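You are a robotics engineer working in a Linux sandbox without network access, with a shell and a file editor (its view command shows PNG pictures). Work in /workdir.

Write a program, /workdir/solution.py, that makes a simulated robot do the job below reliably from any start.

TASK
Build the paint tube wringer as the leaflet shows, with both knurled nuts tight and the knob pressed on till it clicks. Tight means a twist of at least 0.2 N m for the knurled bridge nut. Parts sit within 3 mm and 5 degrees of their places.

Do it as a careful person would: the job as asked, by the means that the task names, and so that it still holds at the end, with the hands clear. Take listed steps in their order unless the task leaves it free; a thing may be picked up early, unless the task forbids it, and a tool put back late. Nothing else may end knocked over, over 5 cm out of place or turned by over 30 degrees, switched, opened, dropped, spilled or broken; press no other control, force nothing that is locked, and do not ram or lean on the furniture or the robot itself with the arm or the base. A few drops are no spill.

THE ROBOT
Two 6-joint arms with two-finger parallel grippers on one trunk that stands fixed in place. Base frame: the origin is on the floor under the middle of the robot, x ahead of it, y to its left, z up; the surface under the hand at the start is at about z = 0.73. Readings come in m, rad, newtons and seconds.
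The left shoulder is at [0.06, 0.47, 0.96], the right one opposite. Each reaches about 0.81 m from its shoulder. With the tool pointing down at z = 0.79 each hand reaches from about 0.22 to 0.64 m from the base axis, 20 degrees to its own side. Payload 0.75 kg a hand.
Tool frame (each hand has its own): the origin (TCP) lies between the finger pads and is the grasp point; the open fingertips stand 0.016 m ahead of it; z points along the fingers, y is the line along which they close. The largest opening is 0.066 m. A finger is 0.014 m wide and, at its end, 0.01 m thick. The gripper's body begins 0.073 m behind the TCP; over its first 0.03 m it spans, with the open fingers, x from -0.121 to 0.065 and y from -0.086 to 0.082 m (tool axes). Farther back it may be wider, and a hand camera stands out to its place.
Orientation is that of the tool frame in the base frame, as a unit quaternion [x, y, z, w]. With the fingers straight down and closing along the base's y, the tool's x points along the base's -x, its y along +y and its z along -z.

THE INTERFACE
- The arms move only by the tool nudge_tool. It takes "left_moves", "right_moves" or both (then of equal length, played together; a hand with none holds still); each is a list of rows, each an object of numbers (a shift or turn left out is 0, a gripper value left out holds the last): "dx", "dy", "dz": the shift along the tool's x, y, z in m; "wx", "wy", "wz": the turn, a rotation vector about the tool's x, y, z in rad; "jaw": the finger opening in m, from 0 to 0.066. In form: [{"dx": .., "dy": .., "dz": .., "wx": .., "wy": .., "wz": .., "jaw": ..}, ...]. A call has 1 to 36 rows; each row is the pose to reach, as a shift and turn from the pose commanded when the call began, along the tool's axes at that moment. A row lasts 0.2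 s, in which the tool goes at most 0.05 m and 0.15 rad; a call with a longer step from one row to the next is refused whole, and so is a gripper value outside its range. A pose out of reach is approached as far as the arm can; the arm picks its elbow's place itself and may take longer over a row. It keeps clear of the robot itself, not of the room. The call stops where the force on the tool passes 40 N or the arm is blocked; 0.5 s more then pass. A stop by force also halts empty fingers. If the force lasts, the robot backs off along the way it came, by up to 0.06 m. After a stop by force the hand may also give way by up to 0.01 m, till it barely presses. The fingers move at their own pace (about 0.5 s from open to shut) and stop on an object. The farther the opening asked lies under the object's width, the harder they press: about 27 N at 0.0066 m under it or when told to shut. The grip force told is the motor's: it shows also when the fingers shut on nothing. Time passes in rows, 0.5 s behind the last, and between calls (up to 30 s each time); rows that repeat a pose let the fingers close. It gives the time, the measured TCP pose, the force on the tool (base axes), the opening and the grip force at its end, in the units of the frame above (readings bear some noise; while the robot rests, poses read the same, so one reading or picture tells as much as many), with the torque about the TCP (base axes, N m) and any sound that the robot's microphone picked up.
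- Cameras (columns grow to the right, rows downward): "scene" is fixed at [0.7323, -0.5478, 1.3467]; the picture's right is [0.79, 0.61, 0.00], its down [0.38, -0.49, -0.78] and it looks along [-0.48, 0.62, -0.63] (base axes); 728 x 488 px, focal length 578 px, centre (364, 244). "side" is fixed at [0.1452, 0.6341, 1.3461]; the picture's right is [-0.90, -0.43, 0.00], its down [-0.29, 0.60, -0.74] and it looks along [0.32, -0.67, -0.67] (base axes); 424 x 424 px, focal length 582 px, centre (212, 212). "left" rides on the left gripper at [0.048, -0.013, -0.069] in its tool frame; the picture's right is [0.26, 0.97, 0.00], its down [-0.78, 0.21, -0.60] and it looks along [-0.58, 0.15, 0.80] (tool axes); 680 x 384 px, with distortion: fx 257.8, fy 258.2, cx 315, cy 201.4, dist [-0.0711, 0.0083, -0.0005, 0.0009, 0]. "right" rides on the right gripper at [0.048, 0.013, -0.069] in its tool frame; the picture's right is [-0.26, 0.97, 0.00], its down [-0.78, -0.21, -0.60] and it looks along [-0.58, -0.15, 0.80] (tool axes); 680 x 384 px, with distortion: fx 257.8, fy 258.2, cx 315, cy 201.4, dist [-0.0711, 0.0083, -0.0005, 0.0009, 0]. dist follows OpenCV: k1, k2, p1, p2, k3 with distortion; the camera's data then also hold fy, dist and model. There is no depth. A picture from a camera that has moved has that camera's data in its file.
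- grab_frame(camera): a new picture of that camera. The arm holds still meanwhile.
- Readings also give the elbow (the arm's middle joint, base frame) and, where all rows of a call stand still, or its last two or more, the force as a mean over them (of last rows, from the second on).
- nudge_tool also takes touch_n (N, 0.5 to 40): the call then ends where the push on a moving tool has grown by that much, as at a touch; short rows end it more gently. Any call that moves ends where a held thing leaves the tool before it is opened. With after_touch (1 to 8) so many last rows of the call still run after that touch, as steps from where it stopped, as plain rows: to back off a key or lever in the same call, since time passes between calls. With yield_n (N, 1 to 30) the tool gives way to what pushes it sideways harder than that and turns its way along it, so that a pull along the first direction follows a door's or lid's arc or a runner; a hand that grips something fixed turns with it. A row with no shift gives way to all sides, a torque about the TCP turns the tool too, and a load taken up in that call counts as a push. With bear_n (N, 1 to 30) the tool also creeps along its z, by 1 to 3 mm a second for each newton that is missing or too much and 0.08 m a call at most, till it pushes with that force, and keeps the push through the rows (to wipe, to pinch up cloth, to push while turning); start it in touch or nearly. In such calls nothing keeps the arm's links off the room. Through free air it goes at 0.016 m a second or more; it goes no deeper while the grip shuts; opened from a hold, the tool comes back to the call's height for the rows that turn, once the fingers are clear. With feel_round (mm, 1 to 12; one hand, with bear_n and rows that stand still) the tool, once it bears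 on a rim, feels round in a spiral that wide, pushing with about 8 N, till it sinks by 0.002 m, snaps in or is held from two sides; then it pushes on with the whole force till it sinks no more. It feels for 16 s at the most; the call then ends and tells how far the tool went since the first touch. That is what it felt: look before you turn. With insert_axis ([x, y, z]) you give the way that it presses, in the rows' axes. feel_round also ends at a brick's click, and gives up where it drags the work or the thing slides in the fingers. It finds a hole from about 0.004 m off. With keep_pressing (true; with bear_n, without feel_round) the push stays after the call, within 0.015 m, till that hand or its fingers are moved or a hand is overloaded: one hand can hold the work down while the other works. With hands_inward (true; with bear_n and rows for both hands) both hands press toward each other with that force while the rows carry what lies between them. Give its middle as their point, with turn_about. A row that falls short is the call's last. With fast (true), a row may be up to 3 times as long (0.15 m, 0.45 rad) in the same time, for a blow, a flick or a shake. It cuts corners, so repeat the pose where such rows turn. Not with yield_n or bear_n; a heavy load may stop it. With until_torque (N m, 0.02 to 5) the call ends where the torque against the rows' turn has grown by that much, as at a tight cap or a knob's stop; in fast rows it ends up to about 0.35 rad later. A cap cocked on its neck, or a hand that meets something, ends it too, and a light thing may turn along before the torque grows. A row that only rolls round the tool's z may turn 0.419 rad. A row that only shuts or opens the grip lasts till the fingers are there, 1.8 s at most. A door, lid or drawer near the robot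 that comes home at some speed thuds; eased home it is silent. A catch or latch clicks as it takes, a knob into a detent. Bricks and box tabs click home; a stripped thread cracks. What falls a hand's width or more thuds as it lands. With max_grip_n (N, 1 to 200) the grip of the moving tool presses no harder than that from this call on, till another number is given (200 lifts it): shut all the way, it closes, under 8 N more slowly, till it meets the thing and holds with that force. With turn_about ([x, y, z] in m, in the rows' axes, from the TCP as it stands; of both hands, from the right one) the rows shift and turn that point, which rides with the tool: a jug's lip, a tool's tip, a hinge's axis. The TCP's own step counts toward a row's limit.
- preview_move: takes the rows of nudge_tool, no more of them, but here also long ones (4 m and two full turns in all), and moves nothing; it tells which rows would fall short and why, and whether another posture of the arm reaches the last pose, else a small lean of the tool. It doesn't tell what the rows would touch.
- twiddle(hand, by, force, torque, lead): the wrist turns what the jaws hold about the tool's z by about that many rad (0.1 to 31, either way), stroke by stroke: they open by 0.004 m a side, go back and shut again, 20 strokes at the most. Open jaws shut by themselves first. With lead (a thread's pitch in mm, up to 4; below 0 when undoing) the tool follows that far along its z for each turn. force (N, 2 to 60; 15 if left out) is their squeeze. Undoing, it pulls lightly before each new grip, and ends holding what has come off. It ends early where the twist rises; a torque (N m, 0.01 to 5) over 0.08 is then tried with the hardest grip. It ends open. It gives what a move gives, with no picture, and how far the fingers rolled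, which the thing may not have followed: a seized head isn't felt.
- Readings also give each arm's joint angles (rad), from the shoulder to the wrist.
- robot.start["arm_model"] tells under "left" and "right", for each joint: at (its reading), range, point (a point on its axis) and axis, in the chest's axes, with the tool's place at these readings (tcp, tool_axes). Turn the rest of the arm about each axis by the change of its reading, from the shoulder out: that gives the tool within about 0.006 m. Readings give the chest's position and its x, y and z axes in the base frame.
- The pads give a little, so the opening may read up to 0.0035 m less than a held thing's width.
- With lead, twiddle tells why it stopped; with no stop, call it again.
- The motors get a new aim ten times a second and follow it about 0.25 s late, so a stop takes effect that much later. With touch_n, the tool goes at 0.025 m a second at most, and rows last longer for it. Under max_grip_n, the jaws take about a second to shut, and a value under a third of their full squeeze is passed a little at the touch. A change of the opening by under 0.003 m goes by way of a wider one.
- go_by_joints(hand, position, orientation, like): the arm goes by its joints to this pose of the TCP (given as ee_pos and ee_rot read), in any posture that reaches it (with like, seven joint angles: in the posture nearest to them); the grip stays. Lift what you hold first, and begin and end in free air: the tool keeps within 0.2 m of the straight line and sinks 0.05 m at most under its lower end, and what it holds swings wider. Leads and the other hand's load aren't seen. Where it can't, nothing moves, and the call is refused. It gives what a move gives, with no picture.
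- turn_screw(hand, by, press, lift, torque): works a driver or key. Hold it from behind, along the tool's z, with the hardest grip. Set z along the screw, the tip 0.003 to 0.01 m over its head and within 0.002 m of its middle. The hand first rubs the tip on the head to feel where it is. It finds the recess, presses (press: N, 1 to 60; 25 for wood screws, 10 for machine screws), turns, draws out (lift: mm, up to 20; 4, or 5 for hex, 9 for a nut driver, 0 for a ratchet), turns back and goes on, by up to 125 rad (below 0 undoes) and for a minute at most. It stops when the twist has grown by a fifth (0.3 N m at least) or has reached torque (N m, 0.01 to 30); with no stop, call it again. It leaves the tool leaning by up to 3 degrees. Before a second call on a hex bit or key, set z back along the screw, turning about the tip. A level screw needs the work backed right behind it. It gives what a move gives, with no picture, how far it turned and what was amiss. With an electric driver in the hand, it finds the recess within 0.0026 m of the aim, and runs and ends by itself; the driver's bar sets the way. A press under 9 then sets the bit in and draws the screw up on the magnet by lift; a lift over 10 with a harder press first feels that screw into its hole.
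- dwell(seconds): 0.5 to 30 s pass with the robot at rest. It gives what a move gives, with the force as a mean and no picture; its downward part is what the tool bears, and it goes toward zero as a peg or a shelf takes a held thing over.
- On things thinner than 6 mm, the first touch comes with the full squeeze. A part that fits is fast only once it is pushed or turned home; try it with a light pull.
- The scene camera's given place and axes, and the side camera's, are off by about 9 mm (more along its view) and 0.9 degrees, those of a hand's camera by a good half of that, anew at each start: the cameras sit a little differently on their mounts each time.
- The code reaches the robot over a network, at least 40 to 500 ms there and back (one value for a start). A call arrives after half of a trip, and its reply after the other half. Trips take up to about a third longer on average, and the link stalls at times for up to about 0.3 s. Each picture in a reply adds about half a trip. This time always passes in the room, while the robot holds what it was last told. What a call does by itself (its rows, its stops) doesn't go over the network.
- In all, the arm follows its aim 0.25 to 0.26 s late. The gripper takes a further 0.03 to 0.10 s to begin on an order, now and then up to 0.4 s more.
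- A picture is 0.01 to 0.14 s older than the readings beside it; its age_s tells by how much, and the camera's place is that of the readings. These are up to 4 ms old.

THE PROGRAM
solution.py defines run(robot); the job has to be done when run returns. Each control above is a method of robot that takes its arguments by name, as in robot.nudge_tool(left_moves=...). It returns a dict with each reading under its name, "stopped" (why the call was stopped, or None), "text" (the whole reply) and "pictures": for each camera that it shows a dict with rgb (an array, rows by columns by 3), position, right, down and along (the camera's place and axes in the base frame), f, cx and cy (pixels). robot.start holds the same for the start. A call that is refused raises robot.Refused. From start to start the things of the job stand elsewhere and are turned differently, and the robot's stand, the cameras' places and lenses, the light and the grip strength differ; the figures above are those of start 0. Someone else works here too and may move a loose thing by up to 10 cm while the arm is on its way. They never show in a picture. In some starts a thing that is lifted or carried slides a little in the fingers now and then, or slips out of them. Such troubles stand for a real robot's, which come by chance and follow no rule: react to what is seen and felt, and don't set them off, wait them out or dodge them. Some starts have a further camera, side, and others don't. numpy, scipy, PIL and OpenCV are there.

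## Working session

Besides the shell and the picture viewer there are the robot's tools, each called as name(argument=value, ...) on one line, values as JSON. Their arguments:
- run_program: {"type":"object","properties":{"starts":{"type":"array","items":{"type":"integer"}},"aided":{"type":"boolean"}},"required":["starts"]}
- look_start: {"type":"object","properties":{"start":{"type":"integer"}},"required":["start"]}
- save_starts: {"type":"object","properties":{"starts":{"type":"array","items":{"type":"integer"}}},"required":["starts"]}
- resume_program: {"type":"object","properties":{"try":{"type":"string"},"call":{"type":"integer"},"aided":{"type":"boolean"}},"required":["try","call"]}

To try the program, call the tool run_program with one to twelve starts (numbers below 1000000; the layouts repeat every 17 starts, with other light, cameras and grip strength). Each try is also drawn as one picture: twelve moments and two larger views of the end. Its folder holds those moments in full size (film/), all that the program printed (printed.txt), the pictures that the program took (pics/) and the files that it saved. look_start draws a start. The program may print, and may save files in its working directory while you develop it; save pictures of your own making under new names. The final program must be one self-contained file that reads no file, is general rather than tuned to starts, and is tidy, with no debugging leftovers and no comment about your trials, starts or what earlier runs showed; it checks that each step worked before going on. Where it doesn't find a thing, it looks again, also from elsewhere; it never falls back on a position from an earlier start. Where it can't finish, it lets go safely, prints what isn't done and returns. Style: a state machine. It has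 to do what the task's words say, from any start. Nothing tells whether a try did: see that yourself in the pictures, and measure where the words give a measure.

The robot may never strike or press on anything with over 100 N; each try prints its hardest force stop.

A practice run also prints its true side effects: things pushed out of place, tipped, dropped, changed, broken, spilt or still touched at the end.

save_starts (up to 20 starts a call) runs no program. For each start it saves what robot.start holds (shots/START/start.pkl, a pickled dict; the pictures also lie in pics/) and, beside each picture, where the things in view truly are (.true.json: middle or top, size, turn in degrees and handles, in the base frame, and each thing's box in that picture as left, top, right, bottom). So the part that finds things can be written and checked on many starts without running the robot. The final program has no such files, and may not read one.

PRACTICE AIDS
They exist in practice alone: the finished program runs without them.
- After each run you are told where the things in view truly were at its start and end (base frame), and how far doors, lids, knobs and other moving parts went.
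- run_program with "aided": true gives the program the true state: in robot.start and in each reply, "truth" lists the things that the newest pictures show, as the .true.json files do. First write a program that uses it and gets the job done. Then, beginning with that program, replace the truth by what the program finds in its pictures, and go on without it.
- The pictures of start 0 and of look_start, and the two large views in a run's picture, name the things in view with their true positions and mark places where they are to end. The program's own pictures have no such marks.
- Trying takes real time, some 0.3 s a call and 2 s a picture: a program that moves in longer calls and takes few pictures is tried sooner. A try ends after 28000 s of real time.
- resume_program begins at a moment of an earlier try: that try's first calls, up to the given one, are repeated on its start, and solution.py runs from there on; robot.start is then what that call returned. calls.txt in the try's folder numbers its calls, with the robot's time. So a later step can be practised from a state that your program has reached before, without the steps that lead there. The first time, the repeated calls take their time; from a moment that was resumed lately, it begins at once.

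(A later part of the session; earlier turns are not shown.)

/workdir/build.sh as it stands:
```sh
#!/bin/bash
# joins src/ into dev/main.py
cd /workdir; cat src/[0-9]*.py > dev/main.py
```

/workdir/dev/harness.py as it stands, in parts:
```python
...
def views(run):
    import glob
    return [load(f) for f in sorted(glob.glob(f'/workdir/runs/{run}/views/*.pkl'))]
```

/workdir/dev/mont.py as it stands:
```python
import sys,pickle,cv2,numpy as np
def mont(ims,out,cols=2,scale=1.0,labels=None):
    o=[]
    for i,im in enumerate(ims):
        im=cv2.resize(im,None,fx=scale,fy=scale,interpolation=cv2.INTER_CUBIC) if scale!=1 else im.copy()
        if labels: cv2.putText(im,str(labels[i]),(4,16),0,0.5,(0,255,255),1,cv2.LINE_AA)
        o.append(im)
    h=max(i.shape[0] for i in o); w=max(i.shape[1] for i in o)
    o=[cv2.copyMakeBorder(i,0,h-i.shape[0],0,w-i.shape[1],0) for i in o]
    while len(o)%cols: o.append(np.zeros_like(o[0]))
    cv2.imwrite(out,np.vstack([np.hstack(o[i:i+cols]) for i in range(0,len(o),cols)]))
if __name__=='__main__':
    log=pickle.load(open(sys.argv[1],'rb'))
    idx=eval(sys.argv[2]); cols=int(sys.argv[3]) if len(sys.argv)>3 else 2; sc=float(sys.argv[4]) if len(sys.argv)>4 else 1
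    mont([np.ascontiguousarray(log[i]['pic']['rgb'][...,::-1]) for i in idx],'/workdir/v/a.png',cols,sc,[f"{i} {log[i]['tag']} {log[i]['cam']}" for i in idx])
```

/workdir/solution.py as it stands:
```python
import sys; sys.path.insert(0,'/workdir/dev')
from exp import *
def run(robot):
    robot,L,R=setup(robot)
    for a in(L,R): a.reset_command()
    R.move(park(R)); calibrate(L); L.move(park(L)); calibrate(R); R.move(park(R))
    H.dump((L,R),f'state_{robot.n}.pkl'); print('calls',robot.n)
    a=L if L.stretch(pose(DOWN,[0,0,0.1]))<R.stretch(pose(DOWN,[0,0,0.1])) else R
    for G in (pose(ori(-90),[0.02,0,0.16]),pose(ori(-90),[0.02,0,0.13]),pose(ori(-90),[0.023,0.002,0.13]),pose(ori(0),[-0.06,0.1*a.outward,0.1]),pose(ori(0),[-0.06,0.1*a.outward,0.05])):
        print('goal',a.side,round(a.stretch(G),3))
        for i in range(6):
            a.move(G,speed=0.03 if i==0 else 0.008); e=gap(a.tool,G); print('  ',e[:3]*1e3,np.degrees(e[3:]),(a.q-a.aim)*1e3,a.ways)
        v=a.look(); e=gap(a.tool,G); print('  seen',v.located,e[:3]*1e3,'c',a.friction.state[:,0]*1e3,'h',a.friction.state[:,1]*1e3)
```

run_program(starts=[3,13], aided=true)

```text
start 3: the program ran to its end; ended at 163 s after 80 calls; force stops 0; side effects: none; picture: runs/006_start3/film.png
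truly, at the start (base frame, m): steel drive roller middle [0.28, 0.193, 0.753], turned 0.0 degrees; brass roller middle [0.38, 0.205, 0.753], turned 0.0 degrees; black bridge middle [0.46, 0.037, 0.745], turned 67.0 degrees; knurled bridge nut middle [0.214, -0.218, 0.745], turned -92.0 degrees; knurled bridge nut middle [0.303, -0.12, 0.745], turned 69.0 degrees; cream knob middle [0.397, -0.085, 0.749], turned -129.0 degrees; wringer frame middle [0.343, 0.03, 0.784], turned -90.0 degrees; wringer work mat middle [0.34, 0.03, 0.743], turned -90.0 degrees; wringer leaflet middle [0.637, 0.118, 0.863], turned -89.0 degrees
truly, at the end (base frame, m): steel drive roller middle [0.28, 0.193, 0.753], turned 0.0 degrees; brass roller middle [0.38, 0.205, 0.753], turned 0.0 degrees; black bridge middle [0.46, 0.037, 0.745], turned 67.0 degrees; knurled bridge nut middle [0.214, -0.218, 0.745], turned -92.0 degrees; knurled bridge nut middle [0.303, -0.12, 0.745], turned 69.0 degrees; cream knob middle [0.397, -0.085, 0.749], turned -129.0 degrees; wringer frame middle [0.343, 0.03, 0.784], turned -90.0 degrees; wringer work mat middle [0.34, 0.03, 0.743], turned -90.0 degrees; wringer leaflet middle [0.637, 0.118, 0.863], turned -89.0 degrees
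 [-0.24 -1.44 -0.11 -4.12 -0.52  1.62] [ 1.  1. -1. -1.  1.  1.]
  seen True [-1.15 -1.31  1.29] c [ -0.25 -21.54 -11.46   0.16   0.34  -0.67] h [ 5.69 12.09  6.46  2.11  1.08  1.64]
goal left 0.54
   [ 0.7  -0.14  0.93] [-0.07 -0.22  0.06] [ 0.04 -1.49 -0.5   2.53 -1.17 -1.65] [ 1.  1. -1.  1.  1.  1.]
   [ 0.08  0.53 -0.59] [0.25 0.11 0.05] [ 0.39  2.73 -2.94  0.8   4.86 -0.71] [ 1.  1. -1. -1.  1.  1.]
   [ 0.02 -0.87 -0.6 ] [-0.08  0.11  0.05] [-0.01  3.45 -4.26 -2.42  0.73 -0.28] [ 1. -1.  1. -1. -1.  1.]
   [-0.39  0.14 -0.12] [-0.16  0.02 -0.02] [ 0.23 -2.8   5.54 -1.95 -4.84  1.07] [ 1. -1.  1.  1. -1.  1.]
   [0.06 1.86 0.06] [ 0.33 -0.14 -0.02] [ 0.1  -3.23  5.73  5.4   0.98 -1.02] [ 1.  1. -1.  1.  1. -1.]
   [ 0.11 -0.79 -0.18] [-0.17  0.19 -0.19] [ 1.    2.5  -3.93 -4.57  0.79  5.62] [ 1.  1. -1. -1. -1.  1.]
  seen True [-0.03 -0.94  0.32] c [ -0.87 -22.15 -11.13   0.4   -0.3   -1.65] h [ 5.59 12.55  6.84  1.    1.09  1.01]
goal left 0.41
   [ 1.62 -1.69  4.18] [-0.52 -0.48 -0.19] [ 0.14 -8.52 -3.08  2.82 -0.53  1.8 ] [-1. -1.  1.  1. -1. -1.]
   [ 0.03 -0.77  1.04] [-0.16 -0.26  0.05] [-2.08 -2.77  0.3   2.9  -2.29 -4.68] [-1.  1.  1. -1. -1. -1.]
   [-0.61  0.43 -0.36] [-0.07  0.21 -0.18] [ 1.15 -0.65  2.62 -4.76 -1.11  7.22] [ 1.  1.  1. -1.  1.  1.]
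   [ 0.04  1.26 -1.33] [0.51 0.21 0.04] [ 0.98  4.89 -2.62  1.9   7.26 -0.91] [-1.  1. -1.  1.  1. -1.]
   [ 0.08 -0.77  1.41] [-0.19  0.1   0.04] [ 0.77 -1.9  -2.67 -3.97  2.75  2.51] [-1. -1.  1. -1. -1.  1.]
   [ 0.32 -0.52  1.16] [-0.29 -0.14  0.16] [ 0.28 -3.59  1.19 -0.7  -3.12 -2.12] [-1.  1.  1.  1. -1. -1.]
  seen True [ 0.05 -0.1   0.83] c [ -0.75 -16.16  -9.68   0.21  -0.28  -2.48] h [ 5.3  12.24  6.24  1.14  1.14  1.  ]
goal left 0.403
   [ 0.69 -1.26 -0.22] [-0.05 -0.12  0.01] [-0.82  2.99 -4.63  1.79 -0.2  -2.29] [-1.  1.  1.  1. -1.  1.]
   [ 0.06 -0.23 -0.41] [ 0.3  -0.12  0.01] [-2.41  3.06 -3.9   6.31  4.25 -7.06] [ 1. -1.  1. -1. -1.  1.]
   [ 0.66 -1.12  0.98] [-0.29  0.    0.35] [ 1.26 -1.24 -2.26 -3.73 -0.75 -2.24] [ 1. -1.  1. -1. -1.  1.]
   [-0.35  0.2  -0.78] [ 0.05  0.12 -0.22] [ 0.13  1.83  0.18 -1.76 -0.19  5.15] [-1.  1.  1.  1.  1.  1.]
   [-0.24  0.82  1.07] [-0.17 -0.12  0.02] [ 0.45 -6.09  6.48  0.33 -4.   -0.07] [-1. -1.  1.  1.  1. -1.]
   [-0.73  0.61  0.09] [-0.17 -0.01 -0.1 ] [-0.01 -3.52  6.24 -2.12 -5.32  3.18] [-1.  1. -1.  1.  1. -1.]
  seen True [-1.05  0.48  0.12] c [ -0.07 -15.06 -11.28  -0.53   0.99  -0.75] h [ 5.72 11.88  8.17  2.21  2.52  2.23]

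start 13: the program ran to its end; ended at 146 s after 80 calls; force stops 0; side effects: none; picture: runs/006_start13/film.png
truly, at the start (base frame, m): steel drive roller middle [0.33, 0.243, 0.753], turned 0.0 degrees; brass roller middle [0.43, 0.255, 0.753], turned 0.0 degrees; black bridge middle [0.486, -0.179, 0.743], turned 178.0 degrees; knurled bridge nut middle [0.375, -0.178, 0.745], turned -135.0 degrees; knurled bridge nut middle [0.53, 0.004, 0.745], turned 105.0 degrees; cream knob middle [0.323, -0.112, 0.749], turned -116.0 degrees; wringer frame middle [0.393, 0.08, 0.784], turned -90.0 degrees; wringer work mat middle [0.39, 0.08, 0.743], turned -90.0 degrees; wringer leaflet middle [0.709, 0.126, 0.863], turned -80.0 degrees
truly, at the end (base frame, m): steel drive roller middle [0.33, 0.243, 0.753], turned 0.0 degrees; brass roller middle [0.43, 0.255, 0.753], turned 0.0 degrees; black bridge middle [0.486, -0.179, 0.743], turned 178.0 degrees; knurled bridge nut middle [0.375, -0.178, 0.745], turned -135.0 degrees; knurled bridge nut middle [0.53, 0.004, 0.745], turned 105.0 degrees; cream knob middle [0.323, -0.112, 0.749], turned -116.0 degrees; wringer frame middle [0.393, 0.08, 0.784], turned -90.0 degrees; wringer work mat middle [0.39, 0.08, 0.743], turned -90.0 degrees; wringer leaflet middle [0.709, 0.126, 0.863], turned -80.0 degrees
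[ 0.57  6.46 -1.08 -2.18  0.98  1.99] [ 1. -1.  1.  1. -1. -1.]
  seen True [ 0.06  1.45 -3.26] c [ -0.59 -22.56 -12.09   1.3    0.45  -1.86] h [ 6.3  14.44 10.39  2.95  2.94  5.86]
goal left 0.53
   [ 0.87 -1.75  0.94] [-0.2  -0.36 -0.11] [-1.9   0.79 -4.69  2.42 -2.98 -0.67] [ 1. -1. -1.  1. -1.  1.]
   [-0.32  1.61  0.27] [ 0.13  0.13 -0.11] [ 1.69 -3.07  4.64 -0.15  1.71  3.74] [ 1. -1.  1. -1.  1.  1.]
   [ 1.77 -0.83  0.55] [-0.04 -0.05  0.47] [  1.36   5.25 -11.43   0.21   5.12  -6.95] [-1.  1. -1. -1. -1. -1.]
   [-0.54 -0.51 -0.58] [-0.12  0.04  0.12] [-0.67 -0.07  2.14 -2.1  -3.13 -2.11] [-1. -1.  1. -1. -1.  1.]
   [-0.1   0.29  0.08] [ 0.12 -0.04 -0.03] [-0.53 -0.31  0.29  2.08  1.15 -0.63] [ 1. -1. -1.  1.  1.  1.]
   [ 1.33 -1.24  1.59] [-0.36 -0.18 -0.19] [ 1.01 -0.14 -5.28 -1.94 -1.37  4.9 ] [ 1. -1. -1. -1. -1.  1.]
  seen True [ 1.59 -0.52  1.5 ] c [ -1.04 -23.68  -6.83   0.93   0.02  -1.25] h [ 6.58 13.15  6.64  1.93  2.39  4.42]
goal left 0.398
   [ 1.71 -0.77  3.64] [-0.41 -0.37 -0.26] [ 1.99 -7.87 -2.35 -0.22  0.62  6.72] [ 1. -1.  1.  1. -1. -1.]
   [ 0.05 -0.65 -0.1 ] [-0.08 -0.16  0.18] [-1.61  0.02  0.38  1.39 -3.29 -5.54] [-1.  1.  1.  1. -1. -1.]
   [-1.59  0.94 -1.14] [0.39 0.41 0.19] [-1.09  2.87  0.12 -0.64  6.87 -3.94] [ 1.  1.  1. -1.  1.  1.]
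   [0.6  0.32 2.45] [-0.42 -0.47 -0.4 ] [  1.19 -10.21   6.53   1.25  -7.32   7.35] [ 1. -1.  1.  1. -1.  1.]
   [-0.52  0.59 -0.07] [0.16 0.07 0.07] [-0.45 -0.41  0.97  1.29  2.31 -2.46] [-1.  1. -1. -1.  1. -1.]
   [-0.36 -0.31  0.29] [-0.07  0.08  0.07] [-0.3  -0.61 -0.21 -2.31  0.87 -0.04] [-1.  1. -1. -1. -1.  1.]
  seen True [ 0.09 -0.01  0.16] c [ -0.44 -16.86  -9.     0.32   0.23   0.09] h [6.17 9.48 6.69 1.28 1.15 3.86]
goal left 0.391
   [ 1.67 -1.3   1.71] [-0.25 -0.09 -0.21] [ 1.82 -1.25 -5.85 -2.63  2.84  7.31] [-1.  1.  1.  1. -1. -1.]
   [ 1.39 -1.09  1.23] [-0.14 -0.1  -0.21] [ 0.93 -0.24 -5.44 -0.58  2.8   4.96] [-1.  1.  1.  1. -1. -1.]
   [-0.43  0.91 -0.85] [-0.03  0.04 -0.23] [ 1.21 -0.15  4.4  -1.28 -4.27  6.12] [-1.  1.  1.  1. -1. -1.]
   [ 0.7  -0.17 -0.83] [0.09 0.13 0.02] [ 1.33  4.63 -4.69 -0.89  2.78  1.7 ] [-1.  1. -1.  1.  1. -1.]
   [ 0.11 -0.01 -1.62] [ 0.07 -0.1   0.23] [-0.96  3.97  0.36  3.2  -4.61 -7.33] [-1. -1.  1.  1. -1. -1.]
   [-0.5   0.63 -0.83] [0.08 0.13 0.12] [ 0.52  1.38  1.43 -1.02 -0.17 -0.89] [ 1. -1.  1. -1.  1.  1.]
  seen True [-0.62  0.66 -1.2 ] c [ -1.96 -20.4   -5.99   1.04   0.75  -3.35] h [ 6.27 10.57  6.11  1.24  1.03  5.25]
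```

```bash
cd /workdir; head -22 runs/006_start13/printed.txt | cut -c1-170
```

```text
left True pre [ 9.63 -7.95 -4.33] [ 3.38 -1.85 -1.32] post [ 0.26 -3.59  0.16] mount [-0.38 -0.11  1.64]
left True pre [0.78 2.26 1.01] [ 1.31  0.2  -0.05] post [0.18 0.02 0.14] mount [ 1.09 -5.1   1.35]
left True pre [ 2.44  1.22 -0.11] [ 0.06  0.19 -0.03] post [0.09 0.06 0.01] mount [ 1.9  -6.21  3.46]
left True pre [-0.31  1.66 -0.42] [-0.01 -0.07 -0.09] post [ 0.02  0.01 -0.08] mount [ 1.89 -6.6   4.65]
left True pre [ 0.38 -0.14 -0.1 ] [0.16 0.15 0.08] post [ 0.02 -0.24 -0.1 ] mount [ 1.88 -6.68  4.49]
left True pre [-0.09  0.68 -0.15] [-0.02  0.01 -0.05] post [-0.01  0.04 -0.05] mount [ 1.89 -6.64  4.41]
left True pre [-0.34  0.5  -0.44] [-0.09  0.   -0.13] post [ 0.01  0.23 -0.14] mount [ 1.8  -6.58  4.45]
left True pre [ 0.11 -0.09 -0.46] [-0.03 -0.14 -0.04] post [-0.34  0.35 -0.15] mount [ 1.72 -6.61  4.49]
left True pre [-0.56  0.47 -0.56] [-0.01  0.14 -0.13] post [-0.28 -0.03 -0.14] mount [ 1.82 -6.62  4.05]
left True pre [ 0.11  0.42 -0.22] [ 0.04  0.09 -0.03] post [ 0.01 -0.04 -0.06] mount [ 1.81 -6.62  4.06]
right True pre [16.71  1.41 -7.45] [-1.34 -2.91  6.66] post [-0.79  2.38 -0.43] mount [-0.11 -0.29  2.49]
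right True pre [-7.61  1.49 -0.12] [-0.14 -0.02 -0.1 ] post [-1.93 -0.16  0.04] mount [-1.71  0.62  2.59]
right True pre [-6.36 -3.86  0.8 ] [-0.14 -0.08  0.02] post [-0.04 -0.2   0.19] mount [-6.43  0.92  3.67]
right True pre [ 0.17  0.07 -0.33] [-0.08  0.15  0.09] post [ 0.12 -0.02 -0.01] mount [-6.52  0.89  6.45]
right True pre [-0.16  0.45 -0.53] [-0.04  0.06  0.03] post [ 0.2   0.06 -0.23] mount [-6.8   0.85  5.52]
right True pre [-0.63  0.77  0.37] [-0.11 -0.05  0.1 ] post [-0.07  0.13  0.13] mount [-6.77  1.01  5.74]
right True pre [-0.17 -0.12  0.21] [0.06 0.07 0.07] post [-0.12 -0.12  0.04] mount [-6.74  0.92  5.68]
right True pre [ 0.08 -1.22  0.22] [0.17 0.11 0.1 ] post [ 0.01 -0.1   0.07] mount [-6.79  0.92  5.7 ]
right True pre [-0.25  0.24  0.54] [-0.04 -0.05  0.01] post [-0.25  0.11 -0.02] mount [-6.74  0.94  5.56]
right True pre [-0.95  0.25 -0.1 ] [ 0.02 -0.02  0.05] post [-0.17  0.25  0.16] mount [-6.75  0.96  5.57]
calls 45
goal left 0.536
```

```bash
cd /workdir; ls; cat build.sh; wc -l src/*.py dev/*.py
```

```text
build.sh
dev
pics
runs
shots
solution.py
src
start0
v
#!/bin/bash
# joins src/ into dev/main.py
cd /workdir; cat src/[0-9]*.py > dev/main.py
  102 src/10_geometry.py
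  267 src/20_camera.py
  228 src/30_arm.py
   49 dev/base.py
   27 dev/cam.py
   24 dev/exp.py
  126 dev/grid.py
   33 dev/harness.py
   21 dev/kin.py
  597 dev/main.py
   15 dev/mont.py
 1489 total
```

```bash
cd /workdir; cat src/10_geometry.py src/20_camera.py
```

```text
"""Builds the paint tube wringer: rollers, bridge, two nuts, knob.

All places are kept in the work mat's frame: the origin is the middle of the mat's top face, x points away
from the robot, y to its left, z up. The mat's printed grid tells where a hand camera truly is; from that
each arm is calibrated, and the parts are measured by fitting their shapes to the edges in the pictures.
"""
import cv2
import numpy as np
from scipy.optimize import least_squares
from scipy.spatial.transform import Rotation

# ---------------------------------------------------------------------------------------------- geometry

EX, EY, EZ = np.eye(3)
MM = 0.001
DOWN = np.diag([-1.0, 1.0, -1.0])


class Trouble(Exception):
    """A step did not work."""


def pose(rot=None, pos=None):
    out = np.eye(4)
    if rot is not None:
        out[:3, :3] = rot
    if pos is not None:
        out[:3, 3] = pos
    return out


def turn(vector):
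    return cv2.Rodrigues(np.asarray(vector, float))[0]


def turn_of(rot):
    return Rotation.from_matrix(rot).as_rotvec()


def rot_y(angle):
    c, s = np.cos(angle), np.sin(angle)
    return np.array([[c, 0, s], [0, 1, 0], [-s, 0, c]])


def rot_z(angle):
    c, s = np.cos(angle), np.sin(angle)
    return np.array([[c, -s, 0], [s, c, 0], [0, 0, 1]])


def inverse(a):
    return pose(a[:3, :3].T, -a[:3, :3].T @ a[:3, 3])


def carry(a, points):
    return np.asarray(points, float) @ a[:3, :3].T + a[:3, 3]


def shifted(a, shift):
    return pose(a[:3, :3], a[:3, 3] + shift)


def stepped(a, step):
    """The pose shifted by step[:3] and turned about its own origin by step[3:], both in the outer axes."""
    return pose(turn(step[3:]) @ a[:3, :3], a[:3, 3] + step[:3])


def gap(a, b):
    """The step that takes pose b to pose a."""
    return np.r_[a[:3, 3] - b[:3, 3], turn_of(a[:3, :3] @ b[:3, :3].T)]


def norm(v, axis=-1):
    return np.linalg.norm(v, axis=axis)


def unit(v):
    v = np.asarray(v, float)
    return v / (norm(v)[..., None] + 1e-12)


def angle_between(a, b):
    return np.arccos(np.clip(unit(a) @ unit(b), -1, 1))


def swing(a, b):
    """The least rotation that takes direction a to direction b."""
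    return turn(unit(np.cross(a, b)) * angle_between(a, b))


def nearest_rotation(matrix):
    u, _, vt = np.linalg.svd(matrix)
    return u @ vt


def yaw_of(a):
    return np.arctan2(a[1, 0], a[0, 0])


def wrap(angle):
    return (angle + np.pi) % (2 * np.pi) - np.pi


# ---------------------------------------------------------------------------------------------- pictures

MAT_HALF = np.array([0.17, 0.26])
MAT_HEIGHT = 0.738
TABLE = -0.008
PITCH = 0.02
GRID_X = np.arange(-0.15, 0.151, PITCH)
GRID_Y = np.arange(-0.24, 0.241, PITCH)
GRID = np.array([[[x, y, 0], [0, PITCH, 0]] for x in GRID_X for y in GRID_Y[:-1]]
                + [[[x, y, 0], [PITCH, 0, 0]] for x in GRID_X[:-1] for y in GRID_Y])


def sample(image, pixels):
    """The image's values at these pixel places; zero outside it."""
    flat = pixels.reshape(-1, 2).astype(np.float32)
    count = len(flat)
    flat = np.concatenate([flat, np.zeros((256 - count % 256, 2), np.float32)]).reshape(-1, 256, 2)
    out = cv2.remap(image, flat, None, cv2.INTER_LINEAR, borderMode=cv2.BORDER_CONSTANT)
    return out.reshape((-1,) + image.shape[2:])[:count].reshape(pixels.shape[:-1] + image.shape[2:])


def shrink(mask, size):
    return cv2.erode(mask.astype(np.uint8), np.ones((size, size), np.uint8)) > 0


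def grow(mask, size):
    return cv2.dilate(mask.astype(np.uint8), np.ones((size, size), np.uint8)) > 0


class View:
    """One picture, its lens and the place of its camera."""

    def __init__(self, picture):
        self.rgb = np.asarray(picture["rgb"])
        self.focal = np.array([picture["f"], picture.get("fy", picture["f"])], float)
        self.centre = np.array([picture["cx"], picture["cy"]], float)
        self.dist = np.array(picture.get("dist", [0] * 5), float)
        axes = np.c_[picture["right"], picture["down"], picture["along"]]
        self.read = pose(nearest_rotation(axes), picture["position"])
        self.place = self.read
        self.height, self.width = self.rgb.shape[:2]
        self.located = False
        self.tool = None
        self.fingers = np.zeros((self.height, self.width), bool)

    def smooth(self):
        return cv2.GaussianBlur(self.rgb.astype(np.float32), (0, 0), 0.8)

    def green(self):
        r, g, b = np.moveaxis(self.smooth(), 2, 0)
        total = r + g + b + 12
        return (g - r > 0.035 * total) & (g - b > 0.005 * total)

    def pale(self):
        """Pixels much brighter than the mat and of little colour, as the table's are."""
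        rgb, green = self.smooth(), self.green()
        level = np.median(rgb[green].sum(1)) if green.any() else 200
        return (rgb.sum(2) > 1.5 * level) & (rgb[..., 0] < 1.45 * rgb[..., 2]) & ~green

    def _distort(self, x, y):
        k1, k2, p1, p2, k3 = self.dist
        r2 = np.minimum(x * x + y * y, 6)
        gain = 1 + r2 * (k1 + r2 * (k2 + r2 * k3))
        return gain, 2 * p1 * x * y + p2 * (r2 + 2 * x * x), p1 * (r2 + 2 * y * y) + 2 * p2 * x * y

    def project(self, points, place=None):
        place = self.place if place is None else place
        local = (np.asarray(points, float) - place[:3, 3]) @ place[:3, :3]
        depth = np.maximum(local[..., 2], 1e-4)
        x, y = local[..., 0] / depth, local[..., 1] / depth
        gain, dx, dy = self._distort(x, y)
        return np.stack([x * gain + dx, y * gain + dy], -1) * self.focal + self.centre

    def rays(self, pixels):
        """Directions in the camera's axes."""
        seen = (np.asarray(pixels, float) - self.centre) / self.focal
        x, y = seen[..., 0], seen[..., 1]
        for _ in range(8):
            gain, dx, dy = self._distort(x, y)
            x, y = (seen[..., 0] - dx) / gain, (seen[..., 1] - dy) / gain
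        return np.stack([x, y, np.ones_like(x)], -1)

    def on_plane(self, pixels, height):
        way = self.rays(pixels) @ self.place[:3, :3].T
        return self.place[:3, 3] + way * ((height - self.place[2, 3]) / np.minimum(way[..., 2], -1e-3))[..., None]

    def shows(self, points, margin=2):
        """Which of the points lie in the picture, clear of the hand's own fingers."""
        points = np.asarray(points, float)
        ahead = unit(points - self.place[:3, 3]) @ self.place[:3, 2] > 0.4
        u, v = np.moveaxis(self.project(points), -1, 0)
        inside = ahead & (u >= margin) & (v >= margin) & (u < self.width - 1 - margin) & (v < self.height - 1 - margin)
        return inside & ~self.fingers[np.where(inside, v, 0).round().astype(int), np.where(inside, u, 0).round().astype(int)]


class GridFit:
    """Finds where a camera truly is from the mat's printed grid."""

    def __init__(self, view):
        self.view = view
        self.mat = view.green()
        self.inner = shrink(self.mat, 3).astype(np.float32)
        self.light = np.log(view.rgb.astype(np.float32).sum(2) + 20)

    def run(self, guess, blind):
        """Sets the view's place; blind means that the guess may be degrees and centimetres off."""
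        view = self.view
        view.place = guess
        if blind:
            view.located = self._lock() and self._refine((4, 2)) and self._choose_cell(guess) and self._refine((2, 2))
        else:
            view.located = self._refine((4, 2, 2))
            miss = gap(view.place, guess)
            view.located = view.located and norm(miss[:3]) < 7 * MM and norm(miss[3:]) < 0.03
        if not view.located:
            view.place = guess
        return view.located

    def _lines(self, span):
        """Model points on the grid, where each was seen, and the direction across its line."""
        view = self.view
        points = GRID[:, 0, None] + GRID[:, 1, None] * np.linspace(0.12, 0.88, 13)[None, :, None]
        points = points[view.shows(points[:, 6])]
        pixels = view.project(points)
        along = pixels[:, -1] - pixels[:, 0]
        across = unit(along[:, ::-1] * [-1, 1])
        beside = points[:, 6] + unit(points[:, -1] - points[:, 0])[:, [1, 0, 2]] * PITCH
        spacing = np.abs(((view.project(beside) - pixels[:, 6]) * across).sum(1))
        use = (sample(self.inner, pixels[:, 6]) > 0.9) & (norm(along) > 5) & (spacing > 7)
        points, pixels, across, spacing = points[use, 6], pixels[use], across[use], spacing[use]
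        if len(points) == 0:
            return points, pixels[:, 6], across
        steps = np.arange(-span - 3, span + 3.01, 0.5)
        probe = pixels[:, :, None] + steps[None, None, :, None] * across[:, None, None]
        light, on_mat = sample(self.light, probe), sample(self.inner, probe) > 0.99
        light = cv2.GaussianBlur(light.reshape(-1, len(steps)), (7, 1), 1.2).reshape(light.shape)
        rise, fall = light[..., 5:-5] - light[..., :-10], light[..., 5:-5] - light[..., 10:]
        valid = on_mat[..., 5:-5] & on_mat[..., :-10] & on_mat[..., 10:]
        steps, count = steps[5:-5], valid.sum(1)
        ridge = (np.clip(np.minimum(rise, fall) / 2 + (rise + fall) / 4, -0.15, 0.15) * valid).sum(1)
        ridge = ridge / np.maximum(count, 1) * (count >= 7) * (np.abs(steps) < spacing[:, None] / 2)
        rows, top = np.arange(len(ridge)), ridge[:, 1:-1].argmax(1) + 1
        a, b, c = ridge[rows, top - 1], ridge[rows, top], ridge[rows, top + 1]
        offset = steps[top] + 0.25 * (a - c) / np.minimum(a - 2 * b + c, -1e-9)
        good = (b > 0.008) & (b >= a) & (b >= c) & (a > 0) & (c > 0)
        return points[good], (pixels[:, 6] + offset[:, None] * across)[good], across[good]

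    def _refine(self, spans):
        view, start = self.view, self.view.place
        trust = 1 / np.r_[[0.01] * 3, [0.05] * 3] ** 2
        for span in spans:
            points, seen, across = self._lines(span)
            if len(points) < 30:
                return False
            scale = span / 3 if span > 2 else 0.35

            def errors(place):
                return ((view.project(points, place) - seen) * across).sum(1)

            for _ in range(3):
                error = errors(view.place)
                slope = np.stack([(errors(stepped(view.place, e * 1e-5)) - error) / 1e-5 for e in np.eye(6)], 1)
                weight = 1 / (scale ** 2 + error ** 2)
                normal = slope.T @ (slope * weight[:, None]) + np.diag(trust)
                pull = slope.T @ (weight * error) + gap(view.place, start) * trust
                view.place = stepped(view.place, -np.linalg.solve(normal, pull))
        view.information = normal
        close = np.abs(errors(view.place)) < 0.5
        return close.sum() >= 30 and close.mean() > 0.8

    def _ridges(self):
        """Rays through bright line pixels on the mat, and the normals of the planes that hold those lines."""
        view = self.view
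        ridge = cv2.GaussianBlur(self.light, (0, 0), 0.9) - cv2.GaussianBlur(self.light, (0, 0), 2.2)
        ridge = np.clip(ridge * shrink(self.mat, 7), -0.03, 0.03)
        du, dv = cv2.Sobel(ridge, -1, 1, 0), cv2.Sobel(ridge, -1, 0, 1)
        uu, uv, vv = (cv2.GaussianBlur(k, (0, 0), 3) for k in (du * du, du * dv, dv * dv))
        v, u = np.nonzero((np.hypot(uu - vv, 2 * uv) > 0.55 * (uu + vv)) & (ridge > 0.004))
        every = max(1, len(u) // 4000)
        u, v = u[::every], v[::every]
        slant = np.arctan2(2 * uv[v, u], uu[v, u] - vv[v, u]) / 2
        rays = view.rays(np.c_[u, v])
        return unit(rays), unit(np.cross(rays, view.rays(np.c_[u - np.sin(slant), v + np.cos(slant)])))

    def _lock(self):
        """The camera's axes from the lines' directions, its height from their spacing, its place within a cell."""
        view = self.view
        rays, normals = self._ridges()
        if len(rays) < 100:
            return False
        rot = view.place[:3, :3]
        for scale in (0.1, 0.1, 0.05, 0.05, 0.03, 0.03, 0.02, 0.02):
            turned = normals @ rot.T
            family = (np.abs(turned[:, 1]) < np.abs(turned[:, 0])).astype(int)
            error, slope = (turned * np.eye(3)[family]).sum(1), np.cross(turned, np.eye(3)[family])
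            weight = 1 / (1 + (error / scale) ** 2) ** 2
            normal = slope.T @ (slope * weight[:, None]) + 1e-3 * np.eye(3)
            rot = turn(-np.linalg.solve(normal, slope.T @ (weight * error))) @ rot
        use = np.abs(error) < 0.15
        rays, family = rays[use] @ rot.T, family[use]
        if min((family == 0).sum(), (family == 1).sum()) < 20:
            return False
        x_axis, y_axis = (self._vanishing(rays[family == k], k) for k in (0, 1))
        fix = nearest_rotation(np.array([x_axis, y_axis, np.cross(x_axis, y_axis)]))
        rays = rays @ fix.T
        steep = rays[:, 2] < -0.55
        rays, family = rays[steep], family[steep]
        if min((family == 0).sum(), (family == 1).sum()) < 20:
            return False
        heights = view.place[2, 3] + np.arange(-0.03, 0.03, 0.0005)
        spread = np.where(family == 1, rays[:, 0], rays[:, 1]) / -rays[:, 2]
        waves = np.exp(2j * np.pi * np.outer(heights, spread) / PITCH)
        waves = np.c_[waves[:, family == 1].mean(1), waves[:, family == 0].mean(1)]
        best = np.abs(waves).sum(1).argmax()
        xy = np.array([GRID_X[0], GRID_Y[0]]) - np.angle(waves[best]) * PITCH / (2 * np.pi)
        xy += PITCH * np.round((view.place[:2, 3] - xy) / PITCH)
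        view.place = pose(fix @ rot, [*xy, heights[best]])
        return True

    @staticmethod
    def _vanishing(rays, k):
        """The direction near axis k about which the rays bunch most sharply into lines."""
        rays, best = rays[::max(1, len(rays) // 700)], np.zeros(2)
        for side, rise, width in ((0.005, 0.008, 0.003), (0.001, 0.0016, 0.002)):
            tries = best + np.array([[i * side, j * rise] for i in range(-5, 6) for j in range(-10, 11)])
            angles = np.arctan2(rays[:, 1 - k] - tries[:, :1] * rays[:, k], tries[:, 1:] * rays[:, k] - rays[:, 2])
            size = int(np.pi / width) + 1
            bins = np.clip((angles + np.pi / 2) / width, 0, size - 1).astype(int) + size * np.arange(len(tries))[:, None]
            counts = np.bincount(bins.ravel(), minlength=size * len(tries)).reshape(len(tries), size)
            best = tries[((counts[:, 1:] + counts[:, :-1]) ** 2).sum(1).argmax()]
        axis = np.zeros(3)
        axis[k], axis[1 - k], axis[2] = 1, best[0], best[1]
        return unit(axis)

    def _choose_cell(self, guess):
        """The grid repeats; the mat's outline tells by how many whole cells the place is off."""
        view = self.view
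        cells = np.stack(np.meshgrid(np.arange(-0.24, 0.241, PITCH), np.arange(-0.33, 0.331, PITCH), [0.0]), -1)
        cells = cells.reshape(-1, 3)
        points = cells[:, None] + np.array([[i, j, 0] for i in (-5, 0, 5) for j in (-5, 0, 5)]) * MM
        votes = sample(self.inner - 0.4 * view.pale().astype(np.float32), view.project(points))
        votes = (votes * view.shows(points)).mean(1)
        shifts = PITCH * np.array([[i, j, 0] for i in range(-3, 4) for j in range(-3, 4)])
        scores = np.array([votes[(np.abs(cells + s)[:, :2] < MAT_HALF).all(1)].sum()
                           - (norm(view.place[:3, 3] + s - guess[:3, 3]) / 0.025) ** 2 / 2 for s in shifts])
        view.place = shifted(view.place, shifts[scores.argmax()])
        return np.diff(np.sort(scores))[-1] > 1.5


def find_mat(views):
    """The mat's pose in the robot's base frame, to a centimetre or two."""
    step = 0.005
    xs, ys = np.arange(0.0, 0.9, step), np.arange(-0.7, 0.7, step)
    best = (-np.inf, None)
    marks = [view.green().astype(np.float32) - 0.5 * view.pale().astype(np.float32) for view in views]
    for yaw in np.radians(np.arange(-30, 31, 2)):
        points = np.stack(np.meshgrid(xs, ys, [MAT_HEIGHT], indexing="ij"), -1)[:, :, 0] @ rot_z(yaw).T
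        votes = sum(sample(mark, view.project(points)) * view.shows(points) for mark, view in zip(marks, views))
        size = tuple(int(n) | 1 for n in np.round(2 * MAT_HALF[::-1] / step))
        score = cv2.blur(votes.astype(np.float32), size, borderType=cv2.BORDER_CONSTANT)
        if score.max() > best[0]:
            best = (score.max(), pose(rot_z(yaw), points[score >= 0.998 * score.max()].mean(0)))
    if best[0] < 0.15:
        raise Trouble("the work mat is not in view")
    return best[1]
```

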